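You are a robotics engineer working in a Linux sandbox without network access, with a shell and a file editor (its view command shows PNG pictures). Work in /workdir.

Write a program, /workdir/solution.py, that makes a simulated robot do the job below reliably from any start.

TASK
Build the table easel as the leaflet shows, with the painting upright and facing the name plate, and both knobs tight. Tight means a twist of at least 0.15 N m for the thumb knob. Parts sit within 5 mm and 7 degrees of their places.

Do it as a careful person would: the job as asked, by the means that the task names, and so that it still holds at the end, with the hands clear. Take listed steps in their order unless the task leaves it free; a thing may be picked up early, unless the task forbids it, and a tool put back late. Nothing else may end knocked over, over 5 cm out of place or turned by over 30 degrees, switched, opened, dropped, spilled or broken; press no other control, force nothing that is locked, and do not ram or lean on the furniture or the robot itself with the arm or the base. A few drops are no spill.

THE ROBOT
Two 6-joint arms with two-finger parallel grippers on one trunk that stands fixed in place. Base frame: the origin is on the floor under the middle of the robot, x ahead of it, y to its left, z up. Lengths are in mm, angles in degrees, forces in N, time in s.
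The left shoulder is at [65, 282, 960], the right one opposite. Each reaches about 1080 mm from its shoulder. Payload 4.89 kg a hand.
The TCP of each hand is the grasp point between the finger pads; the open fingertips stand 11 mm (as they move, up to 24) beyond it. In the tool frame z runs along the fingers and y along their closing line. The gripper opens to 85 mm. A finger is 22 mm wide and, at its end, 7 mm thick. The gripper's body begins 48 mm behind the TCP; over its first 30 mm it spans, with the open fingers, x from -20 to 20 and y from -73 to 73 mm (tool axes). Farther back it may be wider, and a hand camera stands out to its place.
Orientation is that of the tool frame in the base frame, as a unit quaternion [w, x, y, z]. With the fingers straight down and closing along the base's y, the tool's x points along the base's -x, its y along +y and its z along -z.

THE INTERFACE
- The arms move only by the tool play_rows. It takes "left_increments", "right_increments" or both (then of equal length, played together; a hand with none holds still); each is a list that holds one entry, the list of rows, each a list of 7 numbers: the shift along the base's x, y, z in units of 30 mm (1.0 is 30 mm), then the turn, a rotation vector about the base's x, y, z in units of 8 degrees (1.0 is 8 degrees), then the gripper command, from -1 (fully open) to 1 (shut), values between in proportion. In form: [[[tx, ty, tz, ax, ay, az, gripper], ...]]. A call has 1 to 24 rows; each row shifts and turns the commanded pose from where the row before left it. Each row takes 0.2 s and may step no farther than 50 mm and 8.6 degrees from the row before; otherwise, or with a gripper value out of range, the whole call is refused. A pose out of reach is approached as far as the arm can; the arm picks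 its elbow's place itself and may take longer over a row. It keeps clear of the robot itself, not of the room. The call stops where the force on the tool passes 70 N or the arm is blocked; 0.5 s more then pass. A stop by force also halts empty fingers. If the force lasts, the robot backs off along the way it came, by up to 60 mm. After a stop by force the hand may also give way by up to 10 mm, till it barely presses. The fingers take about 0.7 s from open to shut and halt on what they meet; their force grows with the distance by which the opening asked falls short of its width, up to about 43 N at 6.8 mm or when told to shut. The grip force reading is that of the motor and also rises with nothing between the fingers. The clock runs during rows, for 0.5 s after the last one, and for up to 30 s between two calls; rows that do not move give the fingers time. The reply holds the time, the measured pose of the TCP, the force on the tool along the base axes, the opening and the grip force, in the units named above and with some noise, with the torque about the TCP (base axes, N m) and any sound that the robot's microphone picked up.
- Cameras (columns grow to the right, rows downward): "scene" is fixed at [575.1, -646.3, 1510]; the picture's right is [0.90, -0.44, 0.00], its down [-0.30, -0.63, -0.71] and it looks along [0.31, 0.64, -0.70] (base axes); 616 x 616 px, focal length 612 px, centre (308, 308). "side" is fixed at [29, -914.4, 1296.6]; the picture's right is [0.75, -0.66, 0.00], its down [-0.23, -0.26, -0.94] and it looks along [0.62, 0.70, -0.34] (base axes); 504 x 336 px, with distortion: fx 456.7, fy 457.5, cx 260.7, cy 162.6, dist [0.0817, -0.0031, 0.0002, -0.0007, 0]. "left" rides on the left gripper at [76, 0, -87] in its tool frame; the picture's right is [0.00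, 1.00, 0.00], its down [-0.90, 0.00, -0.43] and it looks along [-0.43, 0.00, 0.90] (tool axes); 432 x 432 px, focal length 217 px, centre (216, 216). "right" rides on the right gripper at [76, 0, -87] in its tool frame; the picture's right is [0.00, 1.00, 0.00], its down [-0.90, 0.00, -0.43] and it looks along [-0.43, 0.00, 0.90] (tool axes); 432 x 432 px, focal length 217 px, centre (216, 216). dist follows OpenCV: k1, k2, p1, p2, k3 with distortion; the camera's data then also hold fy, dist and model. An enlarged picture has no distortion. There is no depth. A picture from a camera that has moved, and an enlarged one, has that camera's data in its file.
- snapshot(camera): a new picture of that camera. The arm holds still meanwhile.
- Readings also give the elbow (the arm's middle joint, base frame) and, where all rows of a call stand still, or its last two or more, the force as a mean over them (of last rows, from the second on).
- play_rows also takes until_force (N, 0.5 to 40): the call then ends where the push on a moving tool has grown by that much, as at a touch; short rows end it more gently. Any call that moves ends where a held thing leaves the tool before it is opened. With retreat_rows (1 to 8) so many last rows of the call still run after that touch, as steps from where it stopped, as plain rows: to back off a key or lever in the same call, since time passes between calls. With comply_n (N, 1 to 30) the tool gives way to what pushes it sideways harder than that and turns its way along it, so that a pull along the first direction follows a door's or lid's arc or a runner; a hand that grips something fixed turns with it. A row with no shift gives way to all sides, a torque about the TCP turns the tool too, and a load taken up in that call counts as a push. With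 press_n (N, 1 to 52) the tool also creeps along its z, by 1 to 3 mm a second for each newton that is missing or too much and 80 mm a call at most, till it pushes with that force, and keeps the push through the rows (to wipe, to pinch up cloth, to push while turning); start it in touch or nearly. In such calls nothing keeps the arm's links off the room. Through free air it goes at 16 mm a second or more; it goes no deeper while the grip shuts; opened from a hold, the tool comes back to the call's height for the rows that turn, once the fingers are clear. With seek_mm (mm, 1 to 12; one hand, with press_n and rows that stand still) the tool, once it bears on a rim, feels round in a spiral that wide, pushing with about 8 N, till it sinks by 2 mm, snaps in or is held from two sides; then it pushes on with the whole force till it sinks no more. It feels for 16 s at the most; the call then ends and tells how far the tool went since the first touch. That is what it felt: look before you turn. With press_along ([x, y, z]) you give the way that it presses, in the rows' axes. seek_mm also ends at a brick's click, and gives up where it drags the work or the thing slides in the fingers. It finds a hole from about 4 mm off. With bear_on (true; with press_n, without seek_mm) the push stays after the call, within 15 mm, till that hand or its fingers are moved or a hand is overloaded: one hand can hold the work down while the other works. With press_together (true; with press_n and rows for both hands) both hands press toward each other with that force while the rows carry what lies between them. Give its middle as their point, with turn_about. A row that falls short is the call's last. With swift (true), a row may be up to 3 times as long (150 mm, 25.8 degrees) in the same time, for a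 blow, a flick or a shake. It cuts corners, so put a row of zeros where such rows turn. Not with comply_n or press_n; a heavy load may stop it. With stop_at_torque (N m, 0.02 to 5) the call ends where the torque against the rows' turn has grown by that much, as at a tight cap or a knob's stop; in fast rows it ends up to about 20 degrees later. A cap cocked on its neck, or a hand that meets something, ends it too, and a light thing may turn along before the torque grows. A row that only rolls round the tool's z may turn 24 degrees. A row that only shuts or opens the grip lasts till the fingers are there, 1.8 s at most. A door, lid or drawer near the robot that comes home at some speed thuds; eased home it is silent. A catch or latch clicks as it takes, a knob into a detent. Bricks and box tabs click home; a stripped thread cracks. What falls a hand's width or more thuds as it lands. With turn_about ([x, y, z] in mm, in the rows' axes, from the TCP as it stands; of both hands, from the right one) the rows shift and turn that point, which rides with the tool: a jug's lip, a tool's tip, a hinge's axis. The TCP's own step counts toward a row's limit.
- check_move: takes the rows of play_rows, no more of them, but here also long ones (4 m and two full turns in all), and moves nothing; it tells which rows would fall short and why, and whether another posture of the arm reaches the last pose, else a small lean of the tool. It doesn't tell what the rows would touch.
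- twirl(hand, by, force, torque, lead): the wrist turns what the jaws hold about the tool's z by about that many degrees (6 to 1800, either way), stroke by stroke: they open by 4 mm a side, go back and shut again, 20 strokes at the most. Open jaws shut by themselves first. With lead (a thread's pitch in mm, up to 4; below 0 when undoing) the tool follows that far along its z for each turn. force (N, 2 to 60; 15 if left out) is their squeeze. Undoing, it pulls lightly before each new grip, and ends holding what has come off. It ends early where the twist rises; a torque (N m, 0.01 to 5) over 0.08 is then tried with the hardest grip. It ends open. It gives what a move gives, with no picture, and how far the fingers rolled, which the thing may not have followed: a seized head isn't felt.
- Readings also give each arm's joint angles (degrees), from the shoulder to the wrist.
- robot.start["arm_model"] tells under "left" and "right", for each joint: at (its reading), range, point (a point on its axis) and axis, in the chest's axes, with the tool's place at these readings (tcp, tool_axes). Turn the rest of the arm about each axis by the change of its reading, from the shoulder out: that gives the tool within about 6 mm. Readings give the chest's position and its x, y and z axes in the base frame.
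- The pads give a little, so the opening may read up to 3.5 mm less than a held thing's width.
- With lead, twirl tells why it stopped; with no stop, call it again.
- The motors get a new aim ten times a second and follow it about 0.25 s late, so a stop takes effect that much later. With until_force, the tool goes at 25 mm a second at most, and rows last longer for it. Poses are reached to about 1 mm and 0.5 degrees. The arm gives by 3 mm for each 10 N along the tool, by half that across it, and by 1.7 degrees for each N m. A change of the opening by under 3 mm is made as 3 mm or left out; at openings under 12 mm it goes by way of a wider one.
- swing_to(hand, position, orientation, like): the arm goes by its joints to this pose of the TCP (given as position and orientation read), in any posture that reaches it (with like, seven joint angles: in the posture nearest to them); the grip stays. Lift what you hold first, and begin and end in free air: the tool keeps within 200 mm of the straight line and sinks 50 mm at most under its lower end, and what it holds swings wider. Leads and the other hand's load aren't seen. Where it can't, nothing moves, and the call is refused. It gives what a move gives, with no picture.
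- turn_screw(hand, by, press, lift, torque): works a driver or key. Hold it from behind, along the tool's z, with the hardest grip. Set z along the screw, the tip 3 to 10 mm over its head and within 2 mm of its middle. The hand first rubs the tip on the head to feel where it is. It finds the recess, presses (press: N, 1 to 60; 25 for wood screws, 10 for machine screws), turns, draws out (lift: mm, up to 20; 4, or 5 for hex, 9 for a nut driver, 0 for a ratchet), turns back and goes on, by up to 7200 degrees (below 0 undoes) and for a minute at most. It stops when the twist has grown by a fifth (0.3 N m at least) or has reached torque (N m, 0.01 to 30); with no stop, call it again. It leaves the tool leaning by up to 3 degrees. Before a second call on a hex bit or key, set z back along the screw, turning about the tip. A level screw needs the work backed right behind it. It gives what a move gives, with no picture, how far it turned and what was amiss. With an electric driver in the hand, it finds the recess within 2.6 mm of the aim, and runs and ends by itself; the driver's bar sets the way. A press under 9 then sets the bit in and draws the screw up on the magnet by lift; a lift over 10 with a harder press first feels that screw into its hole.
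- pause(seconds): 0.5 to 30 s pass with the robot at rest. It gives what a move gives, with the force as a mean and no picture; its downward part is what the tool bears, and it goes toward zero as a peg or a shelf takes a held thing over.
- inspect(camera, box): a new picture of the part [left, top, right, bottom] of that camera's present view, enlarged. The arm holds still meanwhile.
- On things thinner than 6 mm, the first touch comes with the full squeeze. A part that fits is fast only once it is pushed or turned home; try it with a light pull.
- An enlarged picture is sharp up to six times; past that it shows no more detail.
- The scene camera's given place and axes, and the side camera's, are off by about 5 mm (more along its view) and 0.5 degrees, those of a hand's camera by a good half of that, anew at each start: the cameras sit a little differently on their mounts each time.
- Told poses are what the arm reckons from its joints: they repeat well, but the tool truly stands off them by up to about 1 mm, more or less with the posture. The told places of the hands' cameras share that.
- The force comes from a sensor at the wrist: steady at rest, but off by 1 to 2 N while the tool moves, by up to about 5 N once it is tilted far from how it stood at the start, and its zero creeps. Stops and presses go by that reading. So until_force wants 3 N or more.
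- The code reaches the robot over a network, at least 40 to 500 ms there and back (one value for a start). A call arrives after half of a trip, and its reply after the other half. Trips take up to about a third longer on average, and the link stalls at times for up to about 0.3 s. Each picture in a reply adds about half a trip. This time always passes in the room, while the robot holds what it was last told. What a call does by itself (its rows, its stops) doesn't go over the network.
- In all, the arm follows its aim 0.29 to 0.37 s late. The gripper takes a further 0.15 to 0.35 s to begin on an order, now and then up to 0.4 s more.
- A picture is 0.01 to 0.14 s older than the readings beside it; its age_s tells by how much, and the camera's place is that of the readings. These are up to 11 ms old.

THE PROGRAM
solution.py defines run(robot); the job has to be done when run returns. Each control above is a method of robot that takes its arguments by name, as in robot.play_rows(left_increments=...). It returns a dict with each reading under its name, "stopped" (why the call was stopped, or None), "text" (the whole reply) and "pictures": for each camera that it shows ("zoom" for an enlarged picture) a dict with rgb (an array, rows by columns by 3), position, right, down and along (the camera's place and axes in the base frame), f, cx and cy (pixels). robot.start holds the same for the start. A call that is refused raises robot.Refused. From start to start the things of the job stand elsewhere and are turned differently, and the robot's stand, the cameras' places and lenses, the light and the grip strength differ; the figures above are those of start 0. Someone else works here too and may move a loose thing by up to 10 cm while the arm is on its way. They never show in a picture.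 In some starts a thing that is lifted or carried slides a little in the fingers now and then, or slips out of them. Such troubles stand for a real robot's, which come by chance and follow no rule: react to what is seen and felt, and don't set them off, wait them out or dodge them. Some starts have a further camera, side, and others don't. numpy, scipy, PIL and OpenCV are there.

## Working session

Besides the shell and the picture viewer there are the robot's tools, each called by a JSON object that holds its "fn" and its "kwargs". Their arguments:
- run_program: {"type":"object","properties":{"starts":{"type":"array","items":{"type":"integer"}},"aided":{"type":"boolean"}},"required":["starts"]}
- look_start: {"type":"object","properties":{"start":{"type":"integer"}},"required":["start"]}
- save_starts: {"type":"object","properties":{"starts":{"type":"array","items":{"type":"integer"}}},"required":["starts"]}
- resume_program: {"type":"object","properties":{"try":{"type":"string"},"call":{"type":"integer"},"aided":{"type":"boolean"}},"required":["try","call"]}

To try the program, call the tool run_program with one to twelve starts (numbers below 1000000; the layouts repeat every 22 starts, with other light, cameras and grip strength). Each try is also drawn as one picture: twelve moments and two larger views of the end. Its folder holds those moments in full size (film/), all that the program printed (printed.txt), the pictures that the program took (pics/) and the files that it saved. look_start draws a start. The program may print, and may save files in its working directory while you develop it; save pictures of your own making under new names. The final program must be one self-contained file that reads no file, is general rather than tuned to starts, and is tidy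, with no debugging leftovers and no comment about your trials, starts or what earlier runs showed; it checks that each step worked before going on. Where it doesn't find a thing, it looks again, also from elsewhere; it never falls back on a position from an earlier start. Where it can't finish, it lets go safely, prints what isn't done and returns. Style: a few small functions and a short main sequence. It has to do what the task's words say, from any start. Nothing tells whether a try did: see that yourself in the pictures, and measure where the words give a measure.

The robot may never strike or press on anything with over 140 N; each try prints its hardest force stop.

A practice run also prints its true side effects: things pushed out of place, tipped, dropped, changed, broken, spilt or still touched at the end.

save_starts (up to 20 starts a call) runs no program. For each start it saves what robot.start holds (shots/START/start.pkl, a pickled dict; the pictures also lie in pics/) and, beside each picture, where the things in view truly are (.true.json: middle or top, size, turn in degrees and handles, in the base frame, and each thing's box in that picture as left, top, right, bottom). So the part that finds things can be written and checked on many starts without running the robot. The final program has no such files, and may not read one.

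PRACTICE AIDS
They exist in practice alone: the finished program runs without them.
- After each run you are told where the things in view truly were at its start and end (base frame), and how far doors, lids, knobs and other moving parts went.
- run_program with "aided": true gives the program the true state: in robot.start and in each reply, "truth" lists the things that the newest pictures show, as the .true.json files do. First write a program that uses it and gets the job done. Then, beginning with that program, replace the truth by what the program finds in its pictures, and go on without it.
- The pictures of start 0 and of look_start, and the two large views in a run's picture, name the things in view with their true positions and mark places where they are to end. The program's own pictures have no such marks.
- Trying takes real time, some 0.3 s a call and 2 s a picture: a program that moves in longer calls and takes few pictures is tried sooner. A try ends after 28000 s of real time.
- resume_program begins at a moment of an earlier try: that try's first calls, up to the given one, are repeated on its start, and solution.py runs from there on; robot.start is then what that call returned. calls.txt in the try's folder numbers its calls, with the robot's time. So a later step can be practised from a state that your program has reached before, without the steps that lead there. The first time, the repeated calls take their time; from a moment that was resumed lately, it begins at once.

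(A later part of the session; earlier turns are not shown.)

```bash
cd /workdir/dev; wc -l *.py; cat build.sh; cat a_geometry.py
```

```text
   296 a_geometry.py
   162 b_vision.py
   189 c_robot.py
   328 d_plan.py
   129 e_find.py
   158 e_lost.py
     7 ed.py
   434 f_job.py
    46 g_main.py
    16 lib.py
    28 o_calib.py
    16 o_cr.py
    37 o_cr2.py
     8 o_d2.py
     8 o_d3.py
    12 o_d4.py
     8 o_dbg.py
    27 o_drop.py
    14 o_f.py
     8 o_f2.py
    27 o_face.py
     9 o_face2.py
    80 o_fing.py
    21 o_hold.py
    31 o_knob.py
    18 o_lens.py
    10 o_list.py
     5 o_m2.py
    17 o_map.py
    10 o_occ.py
    36 o_plan.py
    26 o_refit.py
    21 o_resid.py
    40 o_right.py
    16 o_s.py
    16 o_s2.py
    11 o_shape.py
    19 o_shape2.py
    17 o_shape3.py
     8 o_show.py
    16 o_stats.py
    18 o_stud.py
     8 o_tab.py
    18 t_collect.py
    43 t_drop.py
    34 t_force.py
    20 t_job.py
   184 t_log.py
    16 t_resume.py
    48 t_truth.py
     4 t_x.py
    35 util.py
    44 x0.py
  2857 total
#!/bin/bash
cd /workdir/dev; cat [a-h]_*.py "$@" > ../solution.py; python -m py_compile ../solution.py && wc -l ../solution.py
"""Builds the table easel: posts, collars, ledge, painting, clamp bar, rail, knobs, crest, plate.

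Poses are 4 x 4 matrices in the base frame (mm, degrees). A part's frame lies in the middle of
its underside, with x along its length and -y toward its front.
"""
from contextlib import suppress
from copy import copy
from functools import cache, cached_property
from heapq import heappop, heappush
from itertools import islice, product, takewhile

import cv2
import numpy as np
from numpy.linalg import inv, norm
from numpy.lib.stride_tricks import sliding_window_view
from scipy.ndimage import gaussian_filter1d, maximum_filter, maximum_filter1d
from scipy.spatial.transform import Rotation

TABLE = 740.0
X, Y, Z = np.eye(3)


class Trouble(Exception):
    """A step did not work out; lost is a part that is not where it was thought to be."""

    def __init__(self, text, lost=None):
        super().__init__(text)
        self.lost = lost


# ---------------------------------------------------------------- poses

def shift(x=0.0, y=0.0, z=0.0):
    T = np.eye(4)
    T[:3, 3] = x, y, z
    return T


def turn(vector, about=(0, 0, 0)):
    """Rotation by a rotation vector (degrees) about a point."""
    T = np.eye(4)
    T[:3, :3] = Rotation.from_rotvec(vector, degrees=True).as_matrix()
    T[:3, 3] = about - T[:3, :3] @ about
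    return T


def carry(T, points):
    return np.asarray(points, float) @ T[:3, :3].T + T[:3, 3]


def gap(A, B):
    """Shift and rotation vector that lead from pose A to pose B."""
    return B[:3, 3] - A[:3, 3], Rotation.from_matrix(B[:3, :3] @ A[:3, :3].T).as_rotvec(degrees=True)


def line(A, B, step=40.0, angle=7.0):
    """Evenly spaced poses from A (left out) to B."""
    d, r = gap(A, B)
    n = int(max(norm(d) / step, norm(r) / angle)) + 1
    return [shift(*d * k / n) @ turn(r * k / n, A[:3, 3]) @ A for k in range(1, n + 1)]


def heading(T):
    return np.degrees(np.arctan2(T[1, 0], T[0, 0]))


def upright(T):
    return T[2, 2] > 0.9995


def over(T, height):
    """A tool pose drawn back, upward if it can be, square to the line along which the fingers close."""
    up = Z - T[2, 1] * T[:3, 1] - T[2, 1] ** 4 * T[:3, 2]
    return shift(*height * up / norm(up)) @ T


def tool(point, yaw=0.0, lean=0.0):
    """Fingers down at a point; they lean toward the heading yaw, away from the camera."""
    return shift(*point) @ turn(yaw * Z) @ turn((180 - lean) * Y)


def twist(slide=(0, 0, 0), axis=(0, 0, 0), about=(0, 0, 0)):
    """A small motion: a slide (mm) and a turn (degrees) about a point."""
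    w = np.radians(axis)
    return np.r_[slide - np.cross(w, about), w]


def flow(motion):
    """The rigid motion that a twist leads to."""
    v, w = motion[:3], motion[3:]
    return shift(*v + np.cross(w, v) / 2 + np.cross(w, np.cross(w, v)) / 6) @ turn(np.degrees(w))


# ---------------------------------------------------------------- the parts' shapes

def oblong(lx, ly, z, x=0.0, y=0.0):
    return np.array([(x + a * lx / 2, y + b * ly / 2, z) for a, b in ((1, 1), (-1, 1), (-1, -1), (1, -1))])


def circle(r, z, n=12):
    a = (np.arange(n) + 0.5) * 2 * np.pi / n
    return np.c_[r * np.cos(a), r * np.sin(a), np.full(n, z)]


def edge(a, b, face, other, outline=False):
    """Samples along an edge: point, step to the next, normals of both faces, seen only as an outline."""
    n = max(2, round(norm(b - a) / 0.7))
    rest = np.r_[(b - a) / (n + 1), face / norm(face), other / norm(other), outline]
    return [np.r_[a + (b - a) * (k + 1) / (n + 1), rest] for k in range(n)]


def loft(*rings, round_=False):
    """Edges of the convex body that spans these polygons."""
    rings = np.array(rings)
    along = np.roll(rings, -1, 1) - rings
    sides = np.cross(along[:-1], np.diff(rings, axis=0))
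    cap = np.cross(along[0, 0], along[0, 1])
    faces = [np.tile(-cap, (rings.shape[1], 1)), *sides, np.tile(cap, (rings.shape[1], 1))]
    out = []
    for i, k in product(range(len(rings)), range(rings.shape[1])):
        out += edge(rings[i, k], rings[i, k] + along[i, k], faces[i][k], faces[i + 1][k])
        if i:
            out += edge(rings[i - 1, k], rings[i, k], faces[i][k], faces[i][k - 1], round_)
    return out


def block(lx, ly, top, bottom=0.0):
    return loft(oblong(lx, ly, bottom), oblong(lx, ly, top))


def rim(ring, normal=Z):
    return [s for a, b in zip(ring, np.roll(ring, -1, 0)) for s in edge(a, b, normal, normal)]


def bores(ring, depth, places):
    """Rims of holes that go right through, at these places along x."""
    return [s for x in places for s in rim(ring + (x, 0, depth)) + rim(ring + (x, 0, 0), -Z)]


SPAN = 88.0                              # posts to either side of the easel's middle
POST_LINE, SLOT_LINE = 7.0, -37.3        # sockets and name plate slot in the base
SHOULDER = 166.0                         # a post's wood; the stud stands on it
HOLE, MORTISE = oblong(15.4, 15.4, 0), oblong(21.4, 7.4, 0)
DISC, LABEL = (circle(r, 0, n=36)[:, [1, 2, 0]] + 36 * Z for r in (25.2, 22.9))
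SUN = loft(DISC - 5 * Y, DISC + 5 * Y, round_=True) + rim(LABEL - 6.2 * Y, -Y) + rim(LABEL + 6.2 * Y, Y)
STAMP = [oblong(64 - d, 18.6 - d, -3.1)[:, [0, 2, 1]] + 22 * Z for d in (0, 2.4)]
# Edges of one half of the open gripper that its own camera sees (tool frame).
JAW = np.array([
    [(11, -49.72, -25.5), (11, -49.47, 4.88)], [(11, -44.35, -25.72), (11, -44.37, 4.74)],
    [(11, -48.59, -26.97), (11, -44.59, -26.75)], [(8.56, -50.05, 10.81), (8.56, -44.48, 10.44)],
    [(-11, -42.97, -25.28), (-11, -42.98, 2.79)], [(4.98, -42.98, 10.74), (-5.01, -42.98, 10.74)],
    [(18.16, -31, -48.18), (18.16, -20.95, -59.94)], [(18.39, -39.55, -56.09), (18.39, -32.43, -64.44)],
    [(11.37, -14.59, -49.74), (11.37, -8.04, -49.75)], [(11.43, -6.96, -49.99), (11.43, -1.05, -51.58)],
    [(7.51, -66.49, -34.04), (7.51, -60.69, -31.85)], [(-10.05, -59.61, -54.09), (-10.05, -61.07, -42.72)]])
EDGES = {
    'base': block(230, 110, 30) + rim(oblong(72, 7.4, 30, 0, SLOT_LINE))
    + rim(oblong(15, 15, 30, SPAN, POST_LINE)) + rim(oblong(15, 15, 30, -SPAN, POST_LINE)),
    'post': loft(oblong(10, 10, 0), oblong(14, 14, 2), oblong(14, 14, SHOULDER - 2.7), oblong(10.4, 10.4, SHOULDER))
    + loft(circle(3, SHOULDER), circle(3, 184.6), circle(2, 186), round_=True),
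    'collar': block(27.5, 27.5, 19.75, 0.25) + bores(HOLE, 20, [0]),
    'ledge': block(220, 42, 18) + bores(HOLE, 18, [-SPAN, SPAN]) + rim(oblong(133, 10.6, 18)),
    'painting': block(130, 6, 90),
    'bar': block(220, 28, 16) + bores(HOLE, 16, [-SPAN, SPAN]) + rim(oblong(133, 10.6, 0), -Z),
    'rail': block(220, 26, 12) + bores(circle(4, 0, n=16), 12, [-SPAN, SPAN]) + bores(MORTISE, 12, [0]),
    'knob': loft(circle(13.5, 5.5), circle(13.5, 16), circle(9, 20), round_=True)
    + loft(circle(7.9, 0), circle(7.9, 5.5), round_=True) + rim(circle(3.5, 0), -Z),
    'crest': loft(oblong(18, 4, 0), oblong(20.3, 6.3, 1.5), oblong(20.3, 6.3, 9)) + block(29.4, 12.6, 15.7, 9)
    + [s for s in SUN if s[2] > 15.7],
    'plate': block(70, 6, 34) + [s for ring in STAMP for s in rim(ring, -Y)],
    'post block': block(170, 60, 26),
    'panel block': block(170, 110, 18),
    'leaflet': block(196, 426, 268),
    'fingers': [s for a, b in np.r_[JAW, JAW * (1, -1, 1)] for s in edge(a, b, X, X)],
}
EDGES = {kind: np.array(samples) for kind, samples in EDGES.items()}
OUTLINE = {kind: samples[::13, :3] for kind, samples in EDGES.items()}
SIZE = {kind: np.ptp(samples[:, :3], axis=0) for kind, samples in EDGES.items()}
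# Solid boxes of each kind of part: length, width, bottom, top.
SOLIDS = {kind: [(lx, ly, 0, lz)] for kind, (lx, ly, lz) in SIZE.items()}
SOLIDS['fingers'] = []
SOLIDS['leaflet'] = [(196, 426, 0, 90), (132, 426, 90, 180), (68, 426, 180, 268)]
SOLIDS['post'] = [(10, 10, 0, SHOULDER), (14, 14, 2, SHOULDER - 3), (4.2, 4.2, SHOULDER, 184.6)]
SOLIDS['knob'] = [(11, 11, 0, 20), (19, 19, 5.5, 16), (26, 7, 5.5, 16), (7, 26, 5.5, 16)]
SOLIDS['crest'] = [(18, 4, 0, 9), (29, 12, 9, 15), (30, 11, 15, 56), (48, 11, 29, 43), (12, 11, 56, 60)]


class Part:
    def __init__(self, kind, T):
        self.kind, self.T = kind, T

    def at(self, x=0.0, y=0.0, z=0.0):
        return carry(self.T, (x, y, z))

    def middle(self):
        return self.at(z=SIZE[self.kind][2] / 2)

    def points(self):
        return carry(self.T, OUTLINE[self.kind])


class Solids:
    """The boxes of some parts, for questions of distance and of sight."""
    front = 0.0                          # x of the table's front edge, once it is seen

    def __init__(self, parts):
        boxes = [(inv(p.T @ shift(z=(lo + hi) / 2)), (lx / 2, ly / 2, (hi - lo) / 2))
                 for p in parts for lx, ly, lo, hi in SOLIDS[p.kind]]
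        self.frames = np.array([b[0] for b in boxes]).reshape(-1, 4, 4)
        self.half = np.array([b[1] for b in boxes]).reshape(-1, 1, 3)

    def local(self, points):
        return points @ self.frames[:, :3, :3].transpose(0, 2, 1) + self.frames[:, None, :3, 3]

    def distance(self, points):
        out = np.abs(self.local(points)) - self.half
        return (norm(np.maximum(out, 0), axis=2) + np.minimum(out.max(2), 0)).min(0, initial=1e3)

    def clearance(self, balls, table=TABLE):
        """The least distance of these balls from the solids and the table."""
        off_table = np.maximum(balls[:, 2] - table, self.front - 2 - balls[:, 0])
        return (np.minimum(self.distance(balls[:, :3]), off_table) - balls[:, 3]).min()

    def hide(self, eye, points):
        start, half = self.local(eye[None]), self.half - 0.3
        ray = self.local(points) - start + 1e-9
        a, b = (-half - start) / ray, (half - start) / ray
        enter, leave = np.minimum(a, b).max(2), np.maximum(a, b).min(2)
        return ((enter < leave) & (enter < 1) & (leave > 0)).any(0)


# ---------------------------------------------------------------- the arm's shape

UPPER, FORE, ASIDE, WRIST, HAND = 425.0, 392.2, 133.3, 100.0, 242.0


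def joints(side, T):
    """Swing, upper arm, elbow, wrist pitch, wrist yaw and roll (radians), or None if out of reach."""
    z = T[:3, 2]
    w = T[:3, 3] - HAND * z - (60, side * 420, 960)
    if np.hypot(w[0], w[1]) < 280:
        return None
    swing = np.arctan2(w[1], w[0]) + side * np.arcsin(ASIDE / np.hypot(w[0], w[1]))
    ahead, left = np.array([[np.cos(swing), np.sin(swing), 0], [-np.sin(swing), np.cos(swing), 0]])
    link = np.array([-z[2] * left[1], z[2] * left[0], z[0] * left[1] - z[1] * left[0]])
    link /= norm(link) + 1e-9
    r, h = (w - WRIST * link) @ ahead, w[2] - WRIST * link[2]
    bend = (r * r + h * h - UPPER ** 2 - FORE ** 2) / (2 * UPPER * FORE)
    pitch = np.arctan2(link[2], link @ ahead)
    roll = np.arctan2(T[:3, 1] @ link, -T[:3, 0] @ link)
    if not -0.8 < bend < 0.985 or abs(roll) > 2.95 or abs(z @ left) > 0.88 or not -1.0 < pitch < 1.65:
        return None
    elbow = np.arccos(bend)
    upper = np.arctan2(r, h) - np.arctan2(FORE * np.sin(elbow), UPPER + FORE * bend)
    return np.array([swing, upper, elbow, pitch, np.arcsin(z @ left), roll])


def links(side, q):
    """Tool pose and the balls (x, y, z, radius) of forearm and wrist at these joint angles."""
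    swing, upper, elbow, pitch, yaw, roll = q
    ahead, left = np.array([[np.cos(swing), np.sin(swing), 0], [-np.sin(swing), np.cos(swing), 0]])
    knee = (60, side * 420, 960) + UPPER * (np.sin(upper) * ahead + np.cos(upper) * Z)
    end = knee + FORE * (np.sin(upper + elbow) * ahead + np.cos(upper + elbow) * Z)
    link = np.cos(pitch) * ahead + np.sin(pitch) * Z
    z = np.cos(yaw) * (np.sin(pitch) * ahead - np.cos(pitch) * Z) + np.sin(yaw) * left
    across = np.cos(yaw) * left - np.sin(yaw) * (np.sin(pitch) * ahead - np.cos(pitch) * Z)
    first = end - side * ASIDE * left
    T = shift(*first + WRIST * link + HAND * z)
    T[:3, :3] = np.c_[np.sin(roll) * across - np.cos(roll) * link, np.cos(roll) * across + np.sin(roll) * link, z]
    balls = np.r_[np.linspace(knee, end, 9), np.linspace(end + side * 30 * left, first, 5),
                  np.linspace(first - 30 * link, first + WRIST * link, 4), [first + WRIST * link - 30 * z]]
    return T, np.c_[balls, np.full(len(balls), 52.0)]


def fingertip(opening):
    """How far the fingertips stand beyond the TCP."""
    return np.sqrt(57.0 ** 2 - (opening / 2 - 5) ** 2) - 32.0


@cache
def gripper(opening):
    """Balls (x, y, z, radius) of the gripper in the tool frame."""
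    tip, y = fingertip(opening), opening / 2
    finger = [(x, y + 3.5, tip - 3.5 - 7 * k, 3.6) for x in (-7.5, 0, 7.5) for k in range(5)]
    finger += [(x, y + dy, tip - dz, r) for x in (-6, 6)
               for dy, dz, r in ((8, 27, 7), (12, 40, 9), (22, 50, 11))]
    finger += [(x, dy, z, 13) for x in (-7, 7) for dy, z in
               ((10, -61), (28, -61), (44 + y * 0.38, tip - 66), (48 + y * 0.28, -75), (46 + y * 0.3, -92))]
    finger += [(x, y + 10 + k * (6 - y), tip - 42 - k * (14 + tip), 9) for x in (-10, 10) for k in (0, 0.3, 0.6)]
    body = [(0, 0, -85, 27), (0, 0, -112, 39)] + [(0, 0, z, 43) for z in (-140, -170, -200)]
    body += [(x, dy, z, 13) for dy in (-7, 7) for x, z in ((-45, -102), (-45, -120), (50, -125))]
    body += [(x, dy, z, 12) for dy in (-9, 9) for x, z in ((80, -97), (73, -107), (87, -109), (80, -118))]
    return np.r_[finger, np.array(finger) * (1, -1, 1, 1), body]


def placed(T, balls):
    return np.c_[carry(T, balls[:, :3]), balls[:, 3]]
```

```bash
cd /workdir/dev; cat b_vision.py c_robot.py
```

```text
# ---------------------------------------------------------------- fitting parts to pictures

class View:
    """A picture, its camera's pose, and the balls of the robot that may hide things in it."""

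    def __init__(self, picture, eye, balls):
        self.rgb, self.eye, self.balls = picture['rgb'], eye, balls
        self.f, self.centre = picture['f'], np.array([picture['cx'], picture['cy']]) - 0.5

    @cached_property
    def image(self):
        return 16 * np.sqrt(self.rgb.astype(np.float32) + 8)

    def project(self, points):
        p = carry(inv(self.eye), points)
        return self.centre + self.f * p[..., :2] / np.maximum(p[..., 2:], 1)

    def sample(self, pixels):
        u, v = np.clip(pixels, -9, 9999).astype(np.float32).reshape(len(pixels), -1, 2).transpose(2, 0, 1)
        values = cv2.remap(self.image, u, v, cv2.INTER_LINEAR, borderMode=cv2.BORDER_REPLICATE)
        return values.reshape(*pixels.shape[:-1], 3)

    def shows(self, points, border=5):
        """Which points lie in the picture and not behind the robot."""
        pixels = self.project(points)
        inside = ((pixels > border) & (pixels < np.array(self.rgb.shape[1::-1]) - border)).all(1)
        rays, balls = points[inside] - self.eye[:3, 3], self.balls[:, :3] - self.eye[:3, 3]
        along = np.clip(rays @ balls.T, 0, (rays ** 2).sum(1, keepdims=True)) / norm(rays, axis=1, keepdims=True)
        miss = (balls ** 2).sum(1) - 2 * along * (rays @ balls.T) / norm(rays, axis=1, keepdims=True) + along ** 2
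        inside[inside] = (miss > (self.balls[:, 3] + 1) ** 2).all(1)
        return inside


def visible_edges(part, view, others):
    """Points, some 2 pixels apart, and directions of those edges of a part that the view shows."""
    samples, eye = EDGES[part.kind], view.eye[:3, 3]
    sight = carry(inv(part.T), eye) - samples[:, :3]
    one, two = ((samples[:, k:k + 3] * sight).sum(1) / norm(sight, axis=1) for k in (6, 9))
    samples = samples[(one * two < 0) | ((np.minimum(one, two) > 0.2) & (samples[:, 12] == 0))]
    points, directions = carry(part.T, samples[:, :3]), samples[:, 3:6] @ part.T[:3, :3].T
    run = np.cumsum(np.minimum(norm(view.project(points + directions) - view.project(points), axis=1), 2))
    seen = np.diff(run // 2, prepend=0) > 0
    seen[seen] = view.shows(points[seen])
    seen[seen] = ~Solids([part, *others]).hide(eye, points[seen])
    return points[seen], directions[seen]


def edge_profiles(part, views, others, reach, most=800):
    """For visible edge points: pixels moved per unit twist, and the contrast across the edge."""
    gains, profiles = [np.zeros((0, 6))], [np.zeros((0, 2 * reach + 1))]
    edges = [visible_edges(part, view, others) for view in views]
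    every = sum(len(points) for points, _ in edges) // most + 1
    for view, (points, directions) in zip(views, edges):
        points, directions = points[::every], directions[::every]
        if not len(points):
            continue
        pixels = view.project(points)
        along = view.project(points + directions) - pixels
        along /= norm(along, axis=1, keepdims=True) + 1e-9
        across = along[:, ::-1] * (1, -1)
        gain = np.stack([((view.project(points + 0.01 * e) - pixels) * across).sum(1) for e in (X, Y, Z)], 1) * 100
        grid = (pixels[:, None, None] + np.arange(-reach - 3, reach + 4)[:, None, None] * across[:, None, None]
                + np.arange(-2, 3)[:, None] * along[:, None, None])
        contrast = norm(gaussian_filter1d(view.sample(grid).mean(2), 1.0, axis=1, order=1), axis=2)[:, 3:-3]
        gains.append(np.c_[gain, np.cross(points, gain)])
        profiles.append(contrast)
    return np.vstack(gains), np.vstack(profiles)


def edge_offsets(profiles, width):
    """Where the nearest clear edge lies in each profile (pixels), and how much it is trusted."""
    reach, rows = profiles.shape[1] // 2, np.arange(len(profiles))
    middle = profiles[:, 1:-1]
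    peaks = middle * (middle >= profiles[:, :-2]) * (middle > profiles[:, 2:])
    best = (peaks * np.exp(-0.5 * (np.arange(1 - reach, reach) / width) ** 2)).argmax(1)
    a, b, c = (profiles[rows, best + k] for k in range(3))
    offsets = best + 1 - reach + np.clip(0.5 * (c - a) / (2 * b - a - c + 1e-6), -0.5, 0.5)
    clear = peaks[rows, best] ** 2 / (peaks[rows, best] ** 2 + 3.0 ** 2)
    return offsets, clear / (1 + (offsets / (0.6 * width)) ** 2) ** 2


def say(gains):
    """Each edge point's share in telling the freedoms apart: a few end points may outweigh a long side."""
    share = (gains @ inv(gains.T @ gains + 30 * np.eye(gains.shape[1])) * gains).sum(1)
    share = np.minimum(share, 15 * share.mean()) + 0.25 * share.mean()
    return share / share.sum()


def best_steps(part, views, others, freedoms):
    """Distinct moves within the freedoms, best first, that lay the most edge points on contrast."""
    gains = edge_profiles(part, views, others, 1)[0] @ freedoms.T
    if len(gains) < 8:
        return
    reach = int(min(150, np.abs(gains).sum(1).max())) + 4
    chosen = np.searchsorted(np.cumsum(say(gains)), np.arange(0.5, 250) / 250)
    gains, profiles = gains[chosen], edge_profiles(part, views, others, reach)[1][chosen]
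    spans, pitch = np.percentile(np.abs(gains), 90, axis=0), 1.5
    while np.prod(2 * (spans // pitch) + 1) > 12000:
        pitch *= 1.1
    slack = int(pitch * 0.5)
    support = maximum_filter1d(profiles / (profiles + 6.0), 2 * slack + 1, axis=1)
    support = gaussian_filter1d(support, 0.5 + slack / 2, axis=1)
    axes = [np.arange(-n, n + 1) / max(n, 1) for n in spans // pitch]
    grid = np.stack(np.meshgrid(*axes), -1).reshape(-1, len(axes))
    columns = np.clip(np.rint(grid @ gains.T).astype(int) + reach, 0, 2 * reach)
    score = support[np.arange(len(gains)), columns].mean(1) * (1 - 0.02 * (grid ** 2).sum(1))
    while score.max() > 0:
        best = score.argmax()
        yield grid[best]
        score[np.percentile(np.abs(columns - columns[best]), 85, axis=1) < 1.5 * pitch + 2] = 0


def match(part, views, others, freedoms=None):
    """The share of a part's visible edges that the views show where they should be."""
    gains, profiles = edge_profiles(part, views, others, 9)
    if len(gains) < 8:
        return 0.0
    offsets, trust = edge_offsets(profiles, 1.5)
    return np.average((trust > 0.12) / (1 + (offsets / 1.3) ** 6), weights=None if freedoms is None else say(gains @ freedoms.T))


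def fit(part, views, others, freedoms, tries=4, noise=2.0):
    """Moves a part onto its edges in the views, and gives its match there.

    freedoms are twists, each as large as its doubt; noise is the doubt of an edge point in pixels.
    """
    freedoms, best = np.array(freedoms), (0.0, 0.0, part.T)
    for moved in islice(best_steps(part, views, others, freedoms), tries):
        guess = Part(part.kind, flow(moved @ freedoms) @ part.T)
        moved = moved + 0.3 * next(best_steps(guess, views, others, 0.3 * freedoms), 0)
        for width in (4.0, 3.0, 2.0, 2.0, 1.5):
            guess.T = flow(moved @ freedoms) @ part.T
            gains, profiles = edge_profiles(guess, views, others, 9)
            offsets, trust = edge_offsets(profiles, width)
            gains = gains @ freedoms.T
            weighted = gains.T * trust / noise ** 2
            moved += np.linalg.solve(weighted @ gains + np.eye(len(moved)), weighted @ offsets - moved)
        guess.T = flow(moved @ freedoms) @ part.T
        quality = match(guess, views, others, freedoms)
        best = max(best, (quality - 0.003 * moved @ moved, quality, guess.T), key=lambda option: option[0])
        if quality > 0.97:
            break
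    _, quality, part.T = best
    return quality


def lying(part, mm=8.0, degrees=5.0, tilt=0.3, height=0.3):
    """Freedoms of a part that rests on something level: the doubts of place, turn, tilt and height."""
    foot = part.at()
    return [twist(mm * X), twist(mm * Y), twist(axis=degrees * Z, about=part.middle()), twist(height * Z),
            twist(axis=tilt * X, about=foot), twist(axis=tilt * Y, about=foot)]


def true_lens(picture, mount):
    """Where a hand's camera truly sits in the tool frame, from how it sees the open fingers."""
    view, fingers = View(picture, mount, np.zeros((0, 4))), Part('fingers', np.eye(4))
    fit(fingers, [view], [], [twist(mm) for mm in (7 * X, 5 * Y, 9 * Z)])
    freedoms = [twist(2 * e) for e in (X, Y, Z)] + [twist(axis=0.25 * e, about=mount[:3, 3]) for e in (X, Y, Z)]
    quality = fit(fingers, [view], [], freedoms, noise=0.5)
    return inv(fingers.T) @ mount if quality > 0.7 else None


# ---------------------------------------------------------------- the hands

def camera_pose(picture):
    T = shift(*picture['position'])
    T[:3, :3] = Rotation.from_matrix(np.c_[picture['right'], picture['down'], picture['along']]).as_matrix()
    return T


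class Hand:
    """One arm with its gripper and camera."""

    def __init__(self, cell, name, side):
        self.cell, self.name, self.side = cell, name, side
        self.aim = self.pose()                                  # the commanded pose
        self.opening, self.asked = 85.0, 85.0
        self.held = self.hold = None                            # a part, and its pose in the tool frame
        self.source = None                                      # where the held part came from
        self.picture = cell.robot.start['pictures'][name]
        self.mount = inv(self.aim) @ camera_pose(self.picture)  # the camera as told
        self.lens = self.mount                                  # the camera as calibrated
        self.home = tool((440, side * 400, 1060))

    def reading(self, what):
        return self.cell.readings[f'{self.name}_{what}']

    def pose(self):
        T = shift(*self.reading('position'))
        T[:3, :3] = Rotation.from_quat(np.roll(self.reading('orientation'), -1)).as_matrix()
        return T

    def balls(self, T=None, opening=None):
        """The balls of gripper, wrist and forearm with the tool at T; None if out of reach."""
        q = joints(self.side, self.aim if T is None else T)
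        if q is None and T is not None:
            return None
        balls = placed(self.aim if T is None else T, gripper(self.opening if opening is None else opening))
        return balls if q is None else np.r_[balls, links(self.side, q)[1]]

    def occluders(self, T):
        """The gripper's balls that stand before its own camera."""
        balls = gripper(self.opening)
        return placed(T, balls[norm(balls[:, :3] - self.lens[:3, 3], axis=1) > 45])

    def room(self, T, solids, opening=None, load=None):
        """The least distance of the arm at T, and of its load (tool frame), from the solids."""
        balls = self.balls(T, opening)
        if balls is None:
            return -1e3
        if load is not None:
            balls = np.r_[balls, np.c_[carry(T, load), np.zeros(len(load))]]
        return solids.clearance(balls, TABLE - 4)

    def note(self, reply):
        self.cell.readings.update(reply)
        if self.held:
            self.held.T = self.pose() @ self.hold
        return reply['stopped']

    def follow(self, poses, rest=0, **options):
        """Plays rows through these poses and tells why they stopped early, if they did."""
        poses = list(poses) + [poses[-1] if poses else self.aim] * rest
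        for i in range(0, len(poses), 24):
            path = [self.aim] + poses[i:i + 24]
            rows = [[*(d / 30).tolist(), *(r / 8).tolist(), 1 - self.asked / 42.5]
                    for d, r in map(gap, path, path[1:])]
            stopped = self.note(self.cell.robot.play_rows(**{f'{self.name}_increments': [rows]}, **options))
            self.aim = self.pose() if stopped else path[-1]
            if stopped and "row's line" in stopped:
                way = path[-1][:3, 3] - path[0][:3, 3]
                self.aim = shift(*way * (way @ (self.aim - path[0])[:3, 3]) / (way @ way)) @ path[0]
            if self.held and ('left the tool' in (stopped or '') or self.reading('opening') < self.opening - 3.5):
                self.slipped()
            if stopped:
                return stopped
        return None

    def slipped(self):
        """Gives the load up for lost, unless the fingers have caught it again by its top."""
        part, self.held = self.held, None
        self.follow([], rest=4)
        self.opening = max(0.0, float(self.reading('opening')))
        if self.opening > 2.5:
            top = carry(self.aim, fingertip(self.opening) * Z)[2] + 10
            self.held, self.hold = part, inv(self.aim) @ shift(z=top - part.points()[:, 2].max()) @ part.T
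        raise Trouble(f'the {part.kind} slipped in the fingers', part)

    def move(self, T, step=40.0, rest=0):
        """Goes straight to T."""
        self.glide(line(self.aim, T, step), rest)

    def glide(self, poses, rest=0):
        stopped = self.follow(poses, rest)
        if stopped:
            raise Trouble(f'the {self.name} hand {stopped}')

    def open(self, opening):
        self.asked = float(np.clip(opening, 0, 85))
        self.follow([self.aim])
        self.opening = float(np.clip(self.reading('opening'), 0, 85))

    def raised(self, T, height):
        """Joint angles for T lifted by this much, and drawn in as far as the reach demands."""
        inward = (60, self.side * 420, T[2, 3]) - T[:3, 3]
        for pull in range(0, 260, 20):
            q = joints(self.side, shift(*height * Z + pull * inward / norm(inward)) @ T)
            if q is not None:
                return q
        raise Trouble(f'the {self.name} hand cannot reach there')

    def route(self, goal):
        """Poses that lead to the goal, over the lowest height that clears everything."""
        solids = self.cell.solids(but=[self.held])
        load = carry(self.hold, OUTLINE[self.held.kind]) if self.held else None
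        ends = [self.room(T, solids, load=load) for T in (self.aim, goal)]
        best = (-1e9, None)
        for height in (0, 830, 880, 930, 980, 1030, 1080, 1130, 1180):
            stops = [self.raised(T, max(0, h - T[2, 3])) for T, h in
                     ((self.aim, 0), (self.aim, height), (goal, height), (goal, 0))]
            path = []
            for a, b in zip(stops, stops[1:]):
                n = int(np.abs((b - a) * (1000, 900, 600, 400, 400, 200)).sum() / 22) + 1
                path += [links(self.side, a + (b - a) * k / n)[0] for k in range(1, n + 1)]
            spare = min(self.room(T, solids, load=load) - min(25, *(end - 2 + 0.25 * norm((T - E)[:3, 3])
                        for end, E in zip(ends, (self.aim, goal)))) for T in path)
            best = max(best, (spare, path), key=lambda option: option[0])
            if spare >= 0:
                break
        rows = [self.aim]
        for T, following in zip(best[1], best[1][1:]):
            d, r = gap(rows[-1], following)
            if norm(d) > 44 or norm(r) > 8:
                rows += line(rows[-1], T, 46, 8.3)
        return rows[1:] + line(rows[-1], goal, 46, 8.3)

    def travel(self, goal, rest=0):
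        """Goes to the goal through free air, with the other hand at home."""
        for other in self.cell.hands:
            if other is not self and goal is not self.home and norm((other.aim - other.home)[:3, 3]) > 5:
                other.travel(other.home)
        self.glide(self.route(goal), rest)
        d, r = gap(self.aim, self.pose())
        if rest and (norm(d) > 1.5 or norm(r) > 0.6):
            self.aim = self.pose()
            self.move(goal, rest=rest)

    def look(self, points=None, margin=0.0):
        """A picture from the hand's camera, enlarged to these points if any are given."""
        box = window(self.picture, self.aim @ self.lens, points, margin)
        picture = self.cell.robot.inspect(camera=self.name, box=box)['pictures']['zoom']
        T = camera_pose(picture) @ inv(self.mount)
        view = View(picture, T @ self.lens, self.occluders(T))
        view.tool = T
        return view


def window(picture, eye, points, margin):
    """The square of a camera's picture that holds these points and a margin (mm) around them."""
    size = picture['rgb'].shape[0]
    if points is None:
        return [0, 0, size, size]
    p = carry(inv(eye), points)
    pixels = np.clip((picture['cx'], picture['cy']) + picture['f'] * p[:, :2] / np.maximum(p[:, 2:], 1), 0, size)
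    side = int(np.clip(np.ptp(pixels, axis=0).max() + 2 * margin * picture['f'] / p[:, 2].mean(), size / 5, size))
    left, top = np.clip((pixels.min(0) + pixels.max(0) - side) / 2, 0, size - side).astype(int).tolist()
    return [left, top, left + side, top + side]


class Cell:
    """The robot and what it knows of the table."""

    def __init__(self, robot):
        self.robot, self.readings = robot, dict(robot.start)
        self.parts, self.seated, self.table = {}, [], None
        self.hands = [Hand(self, 'left', 1), Hand(self, 'right', -1)]

    def others(self, *but):
        return [part for part in self.parts.values() if part not in but]

    def solids(self, but=()):
        return Solids(self.others(*but))

    def look(self, points=None, margin=0.0):
        """A picture from the scene camera, enlarged to these points if any are given."""
        start = self.robot.start['pictures']['scene']
        box = window(start, camera_pose(start), points, margin)
        picture = self.robot.inspect(camera='scene', box=box)['pictures']['zoom']
        return View(picture, camera_pose(picture), np.vstack([hand.balls() for hand in self.hands]))
```

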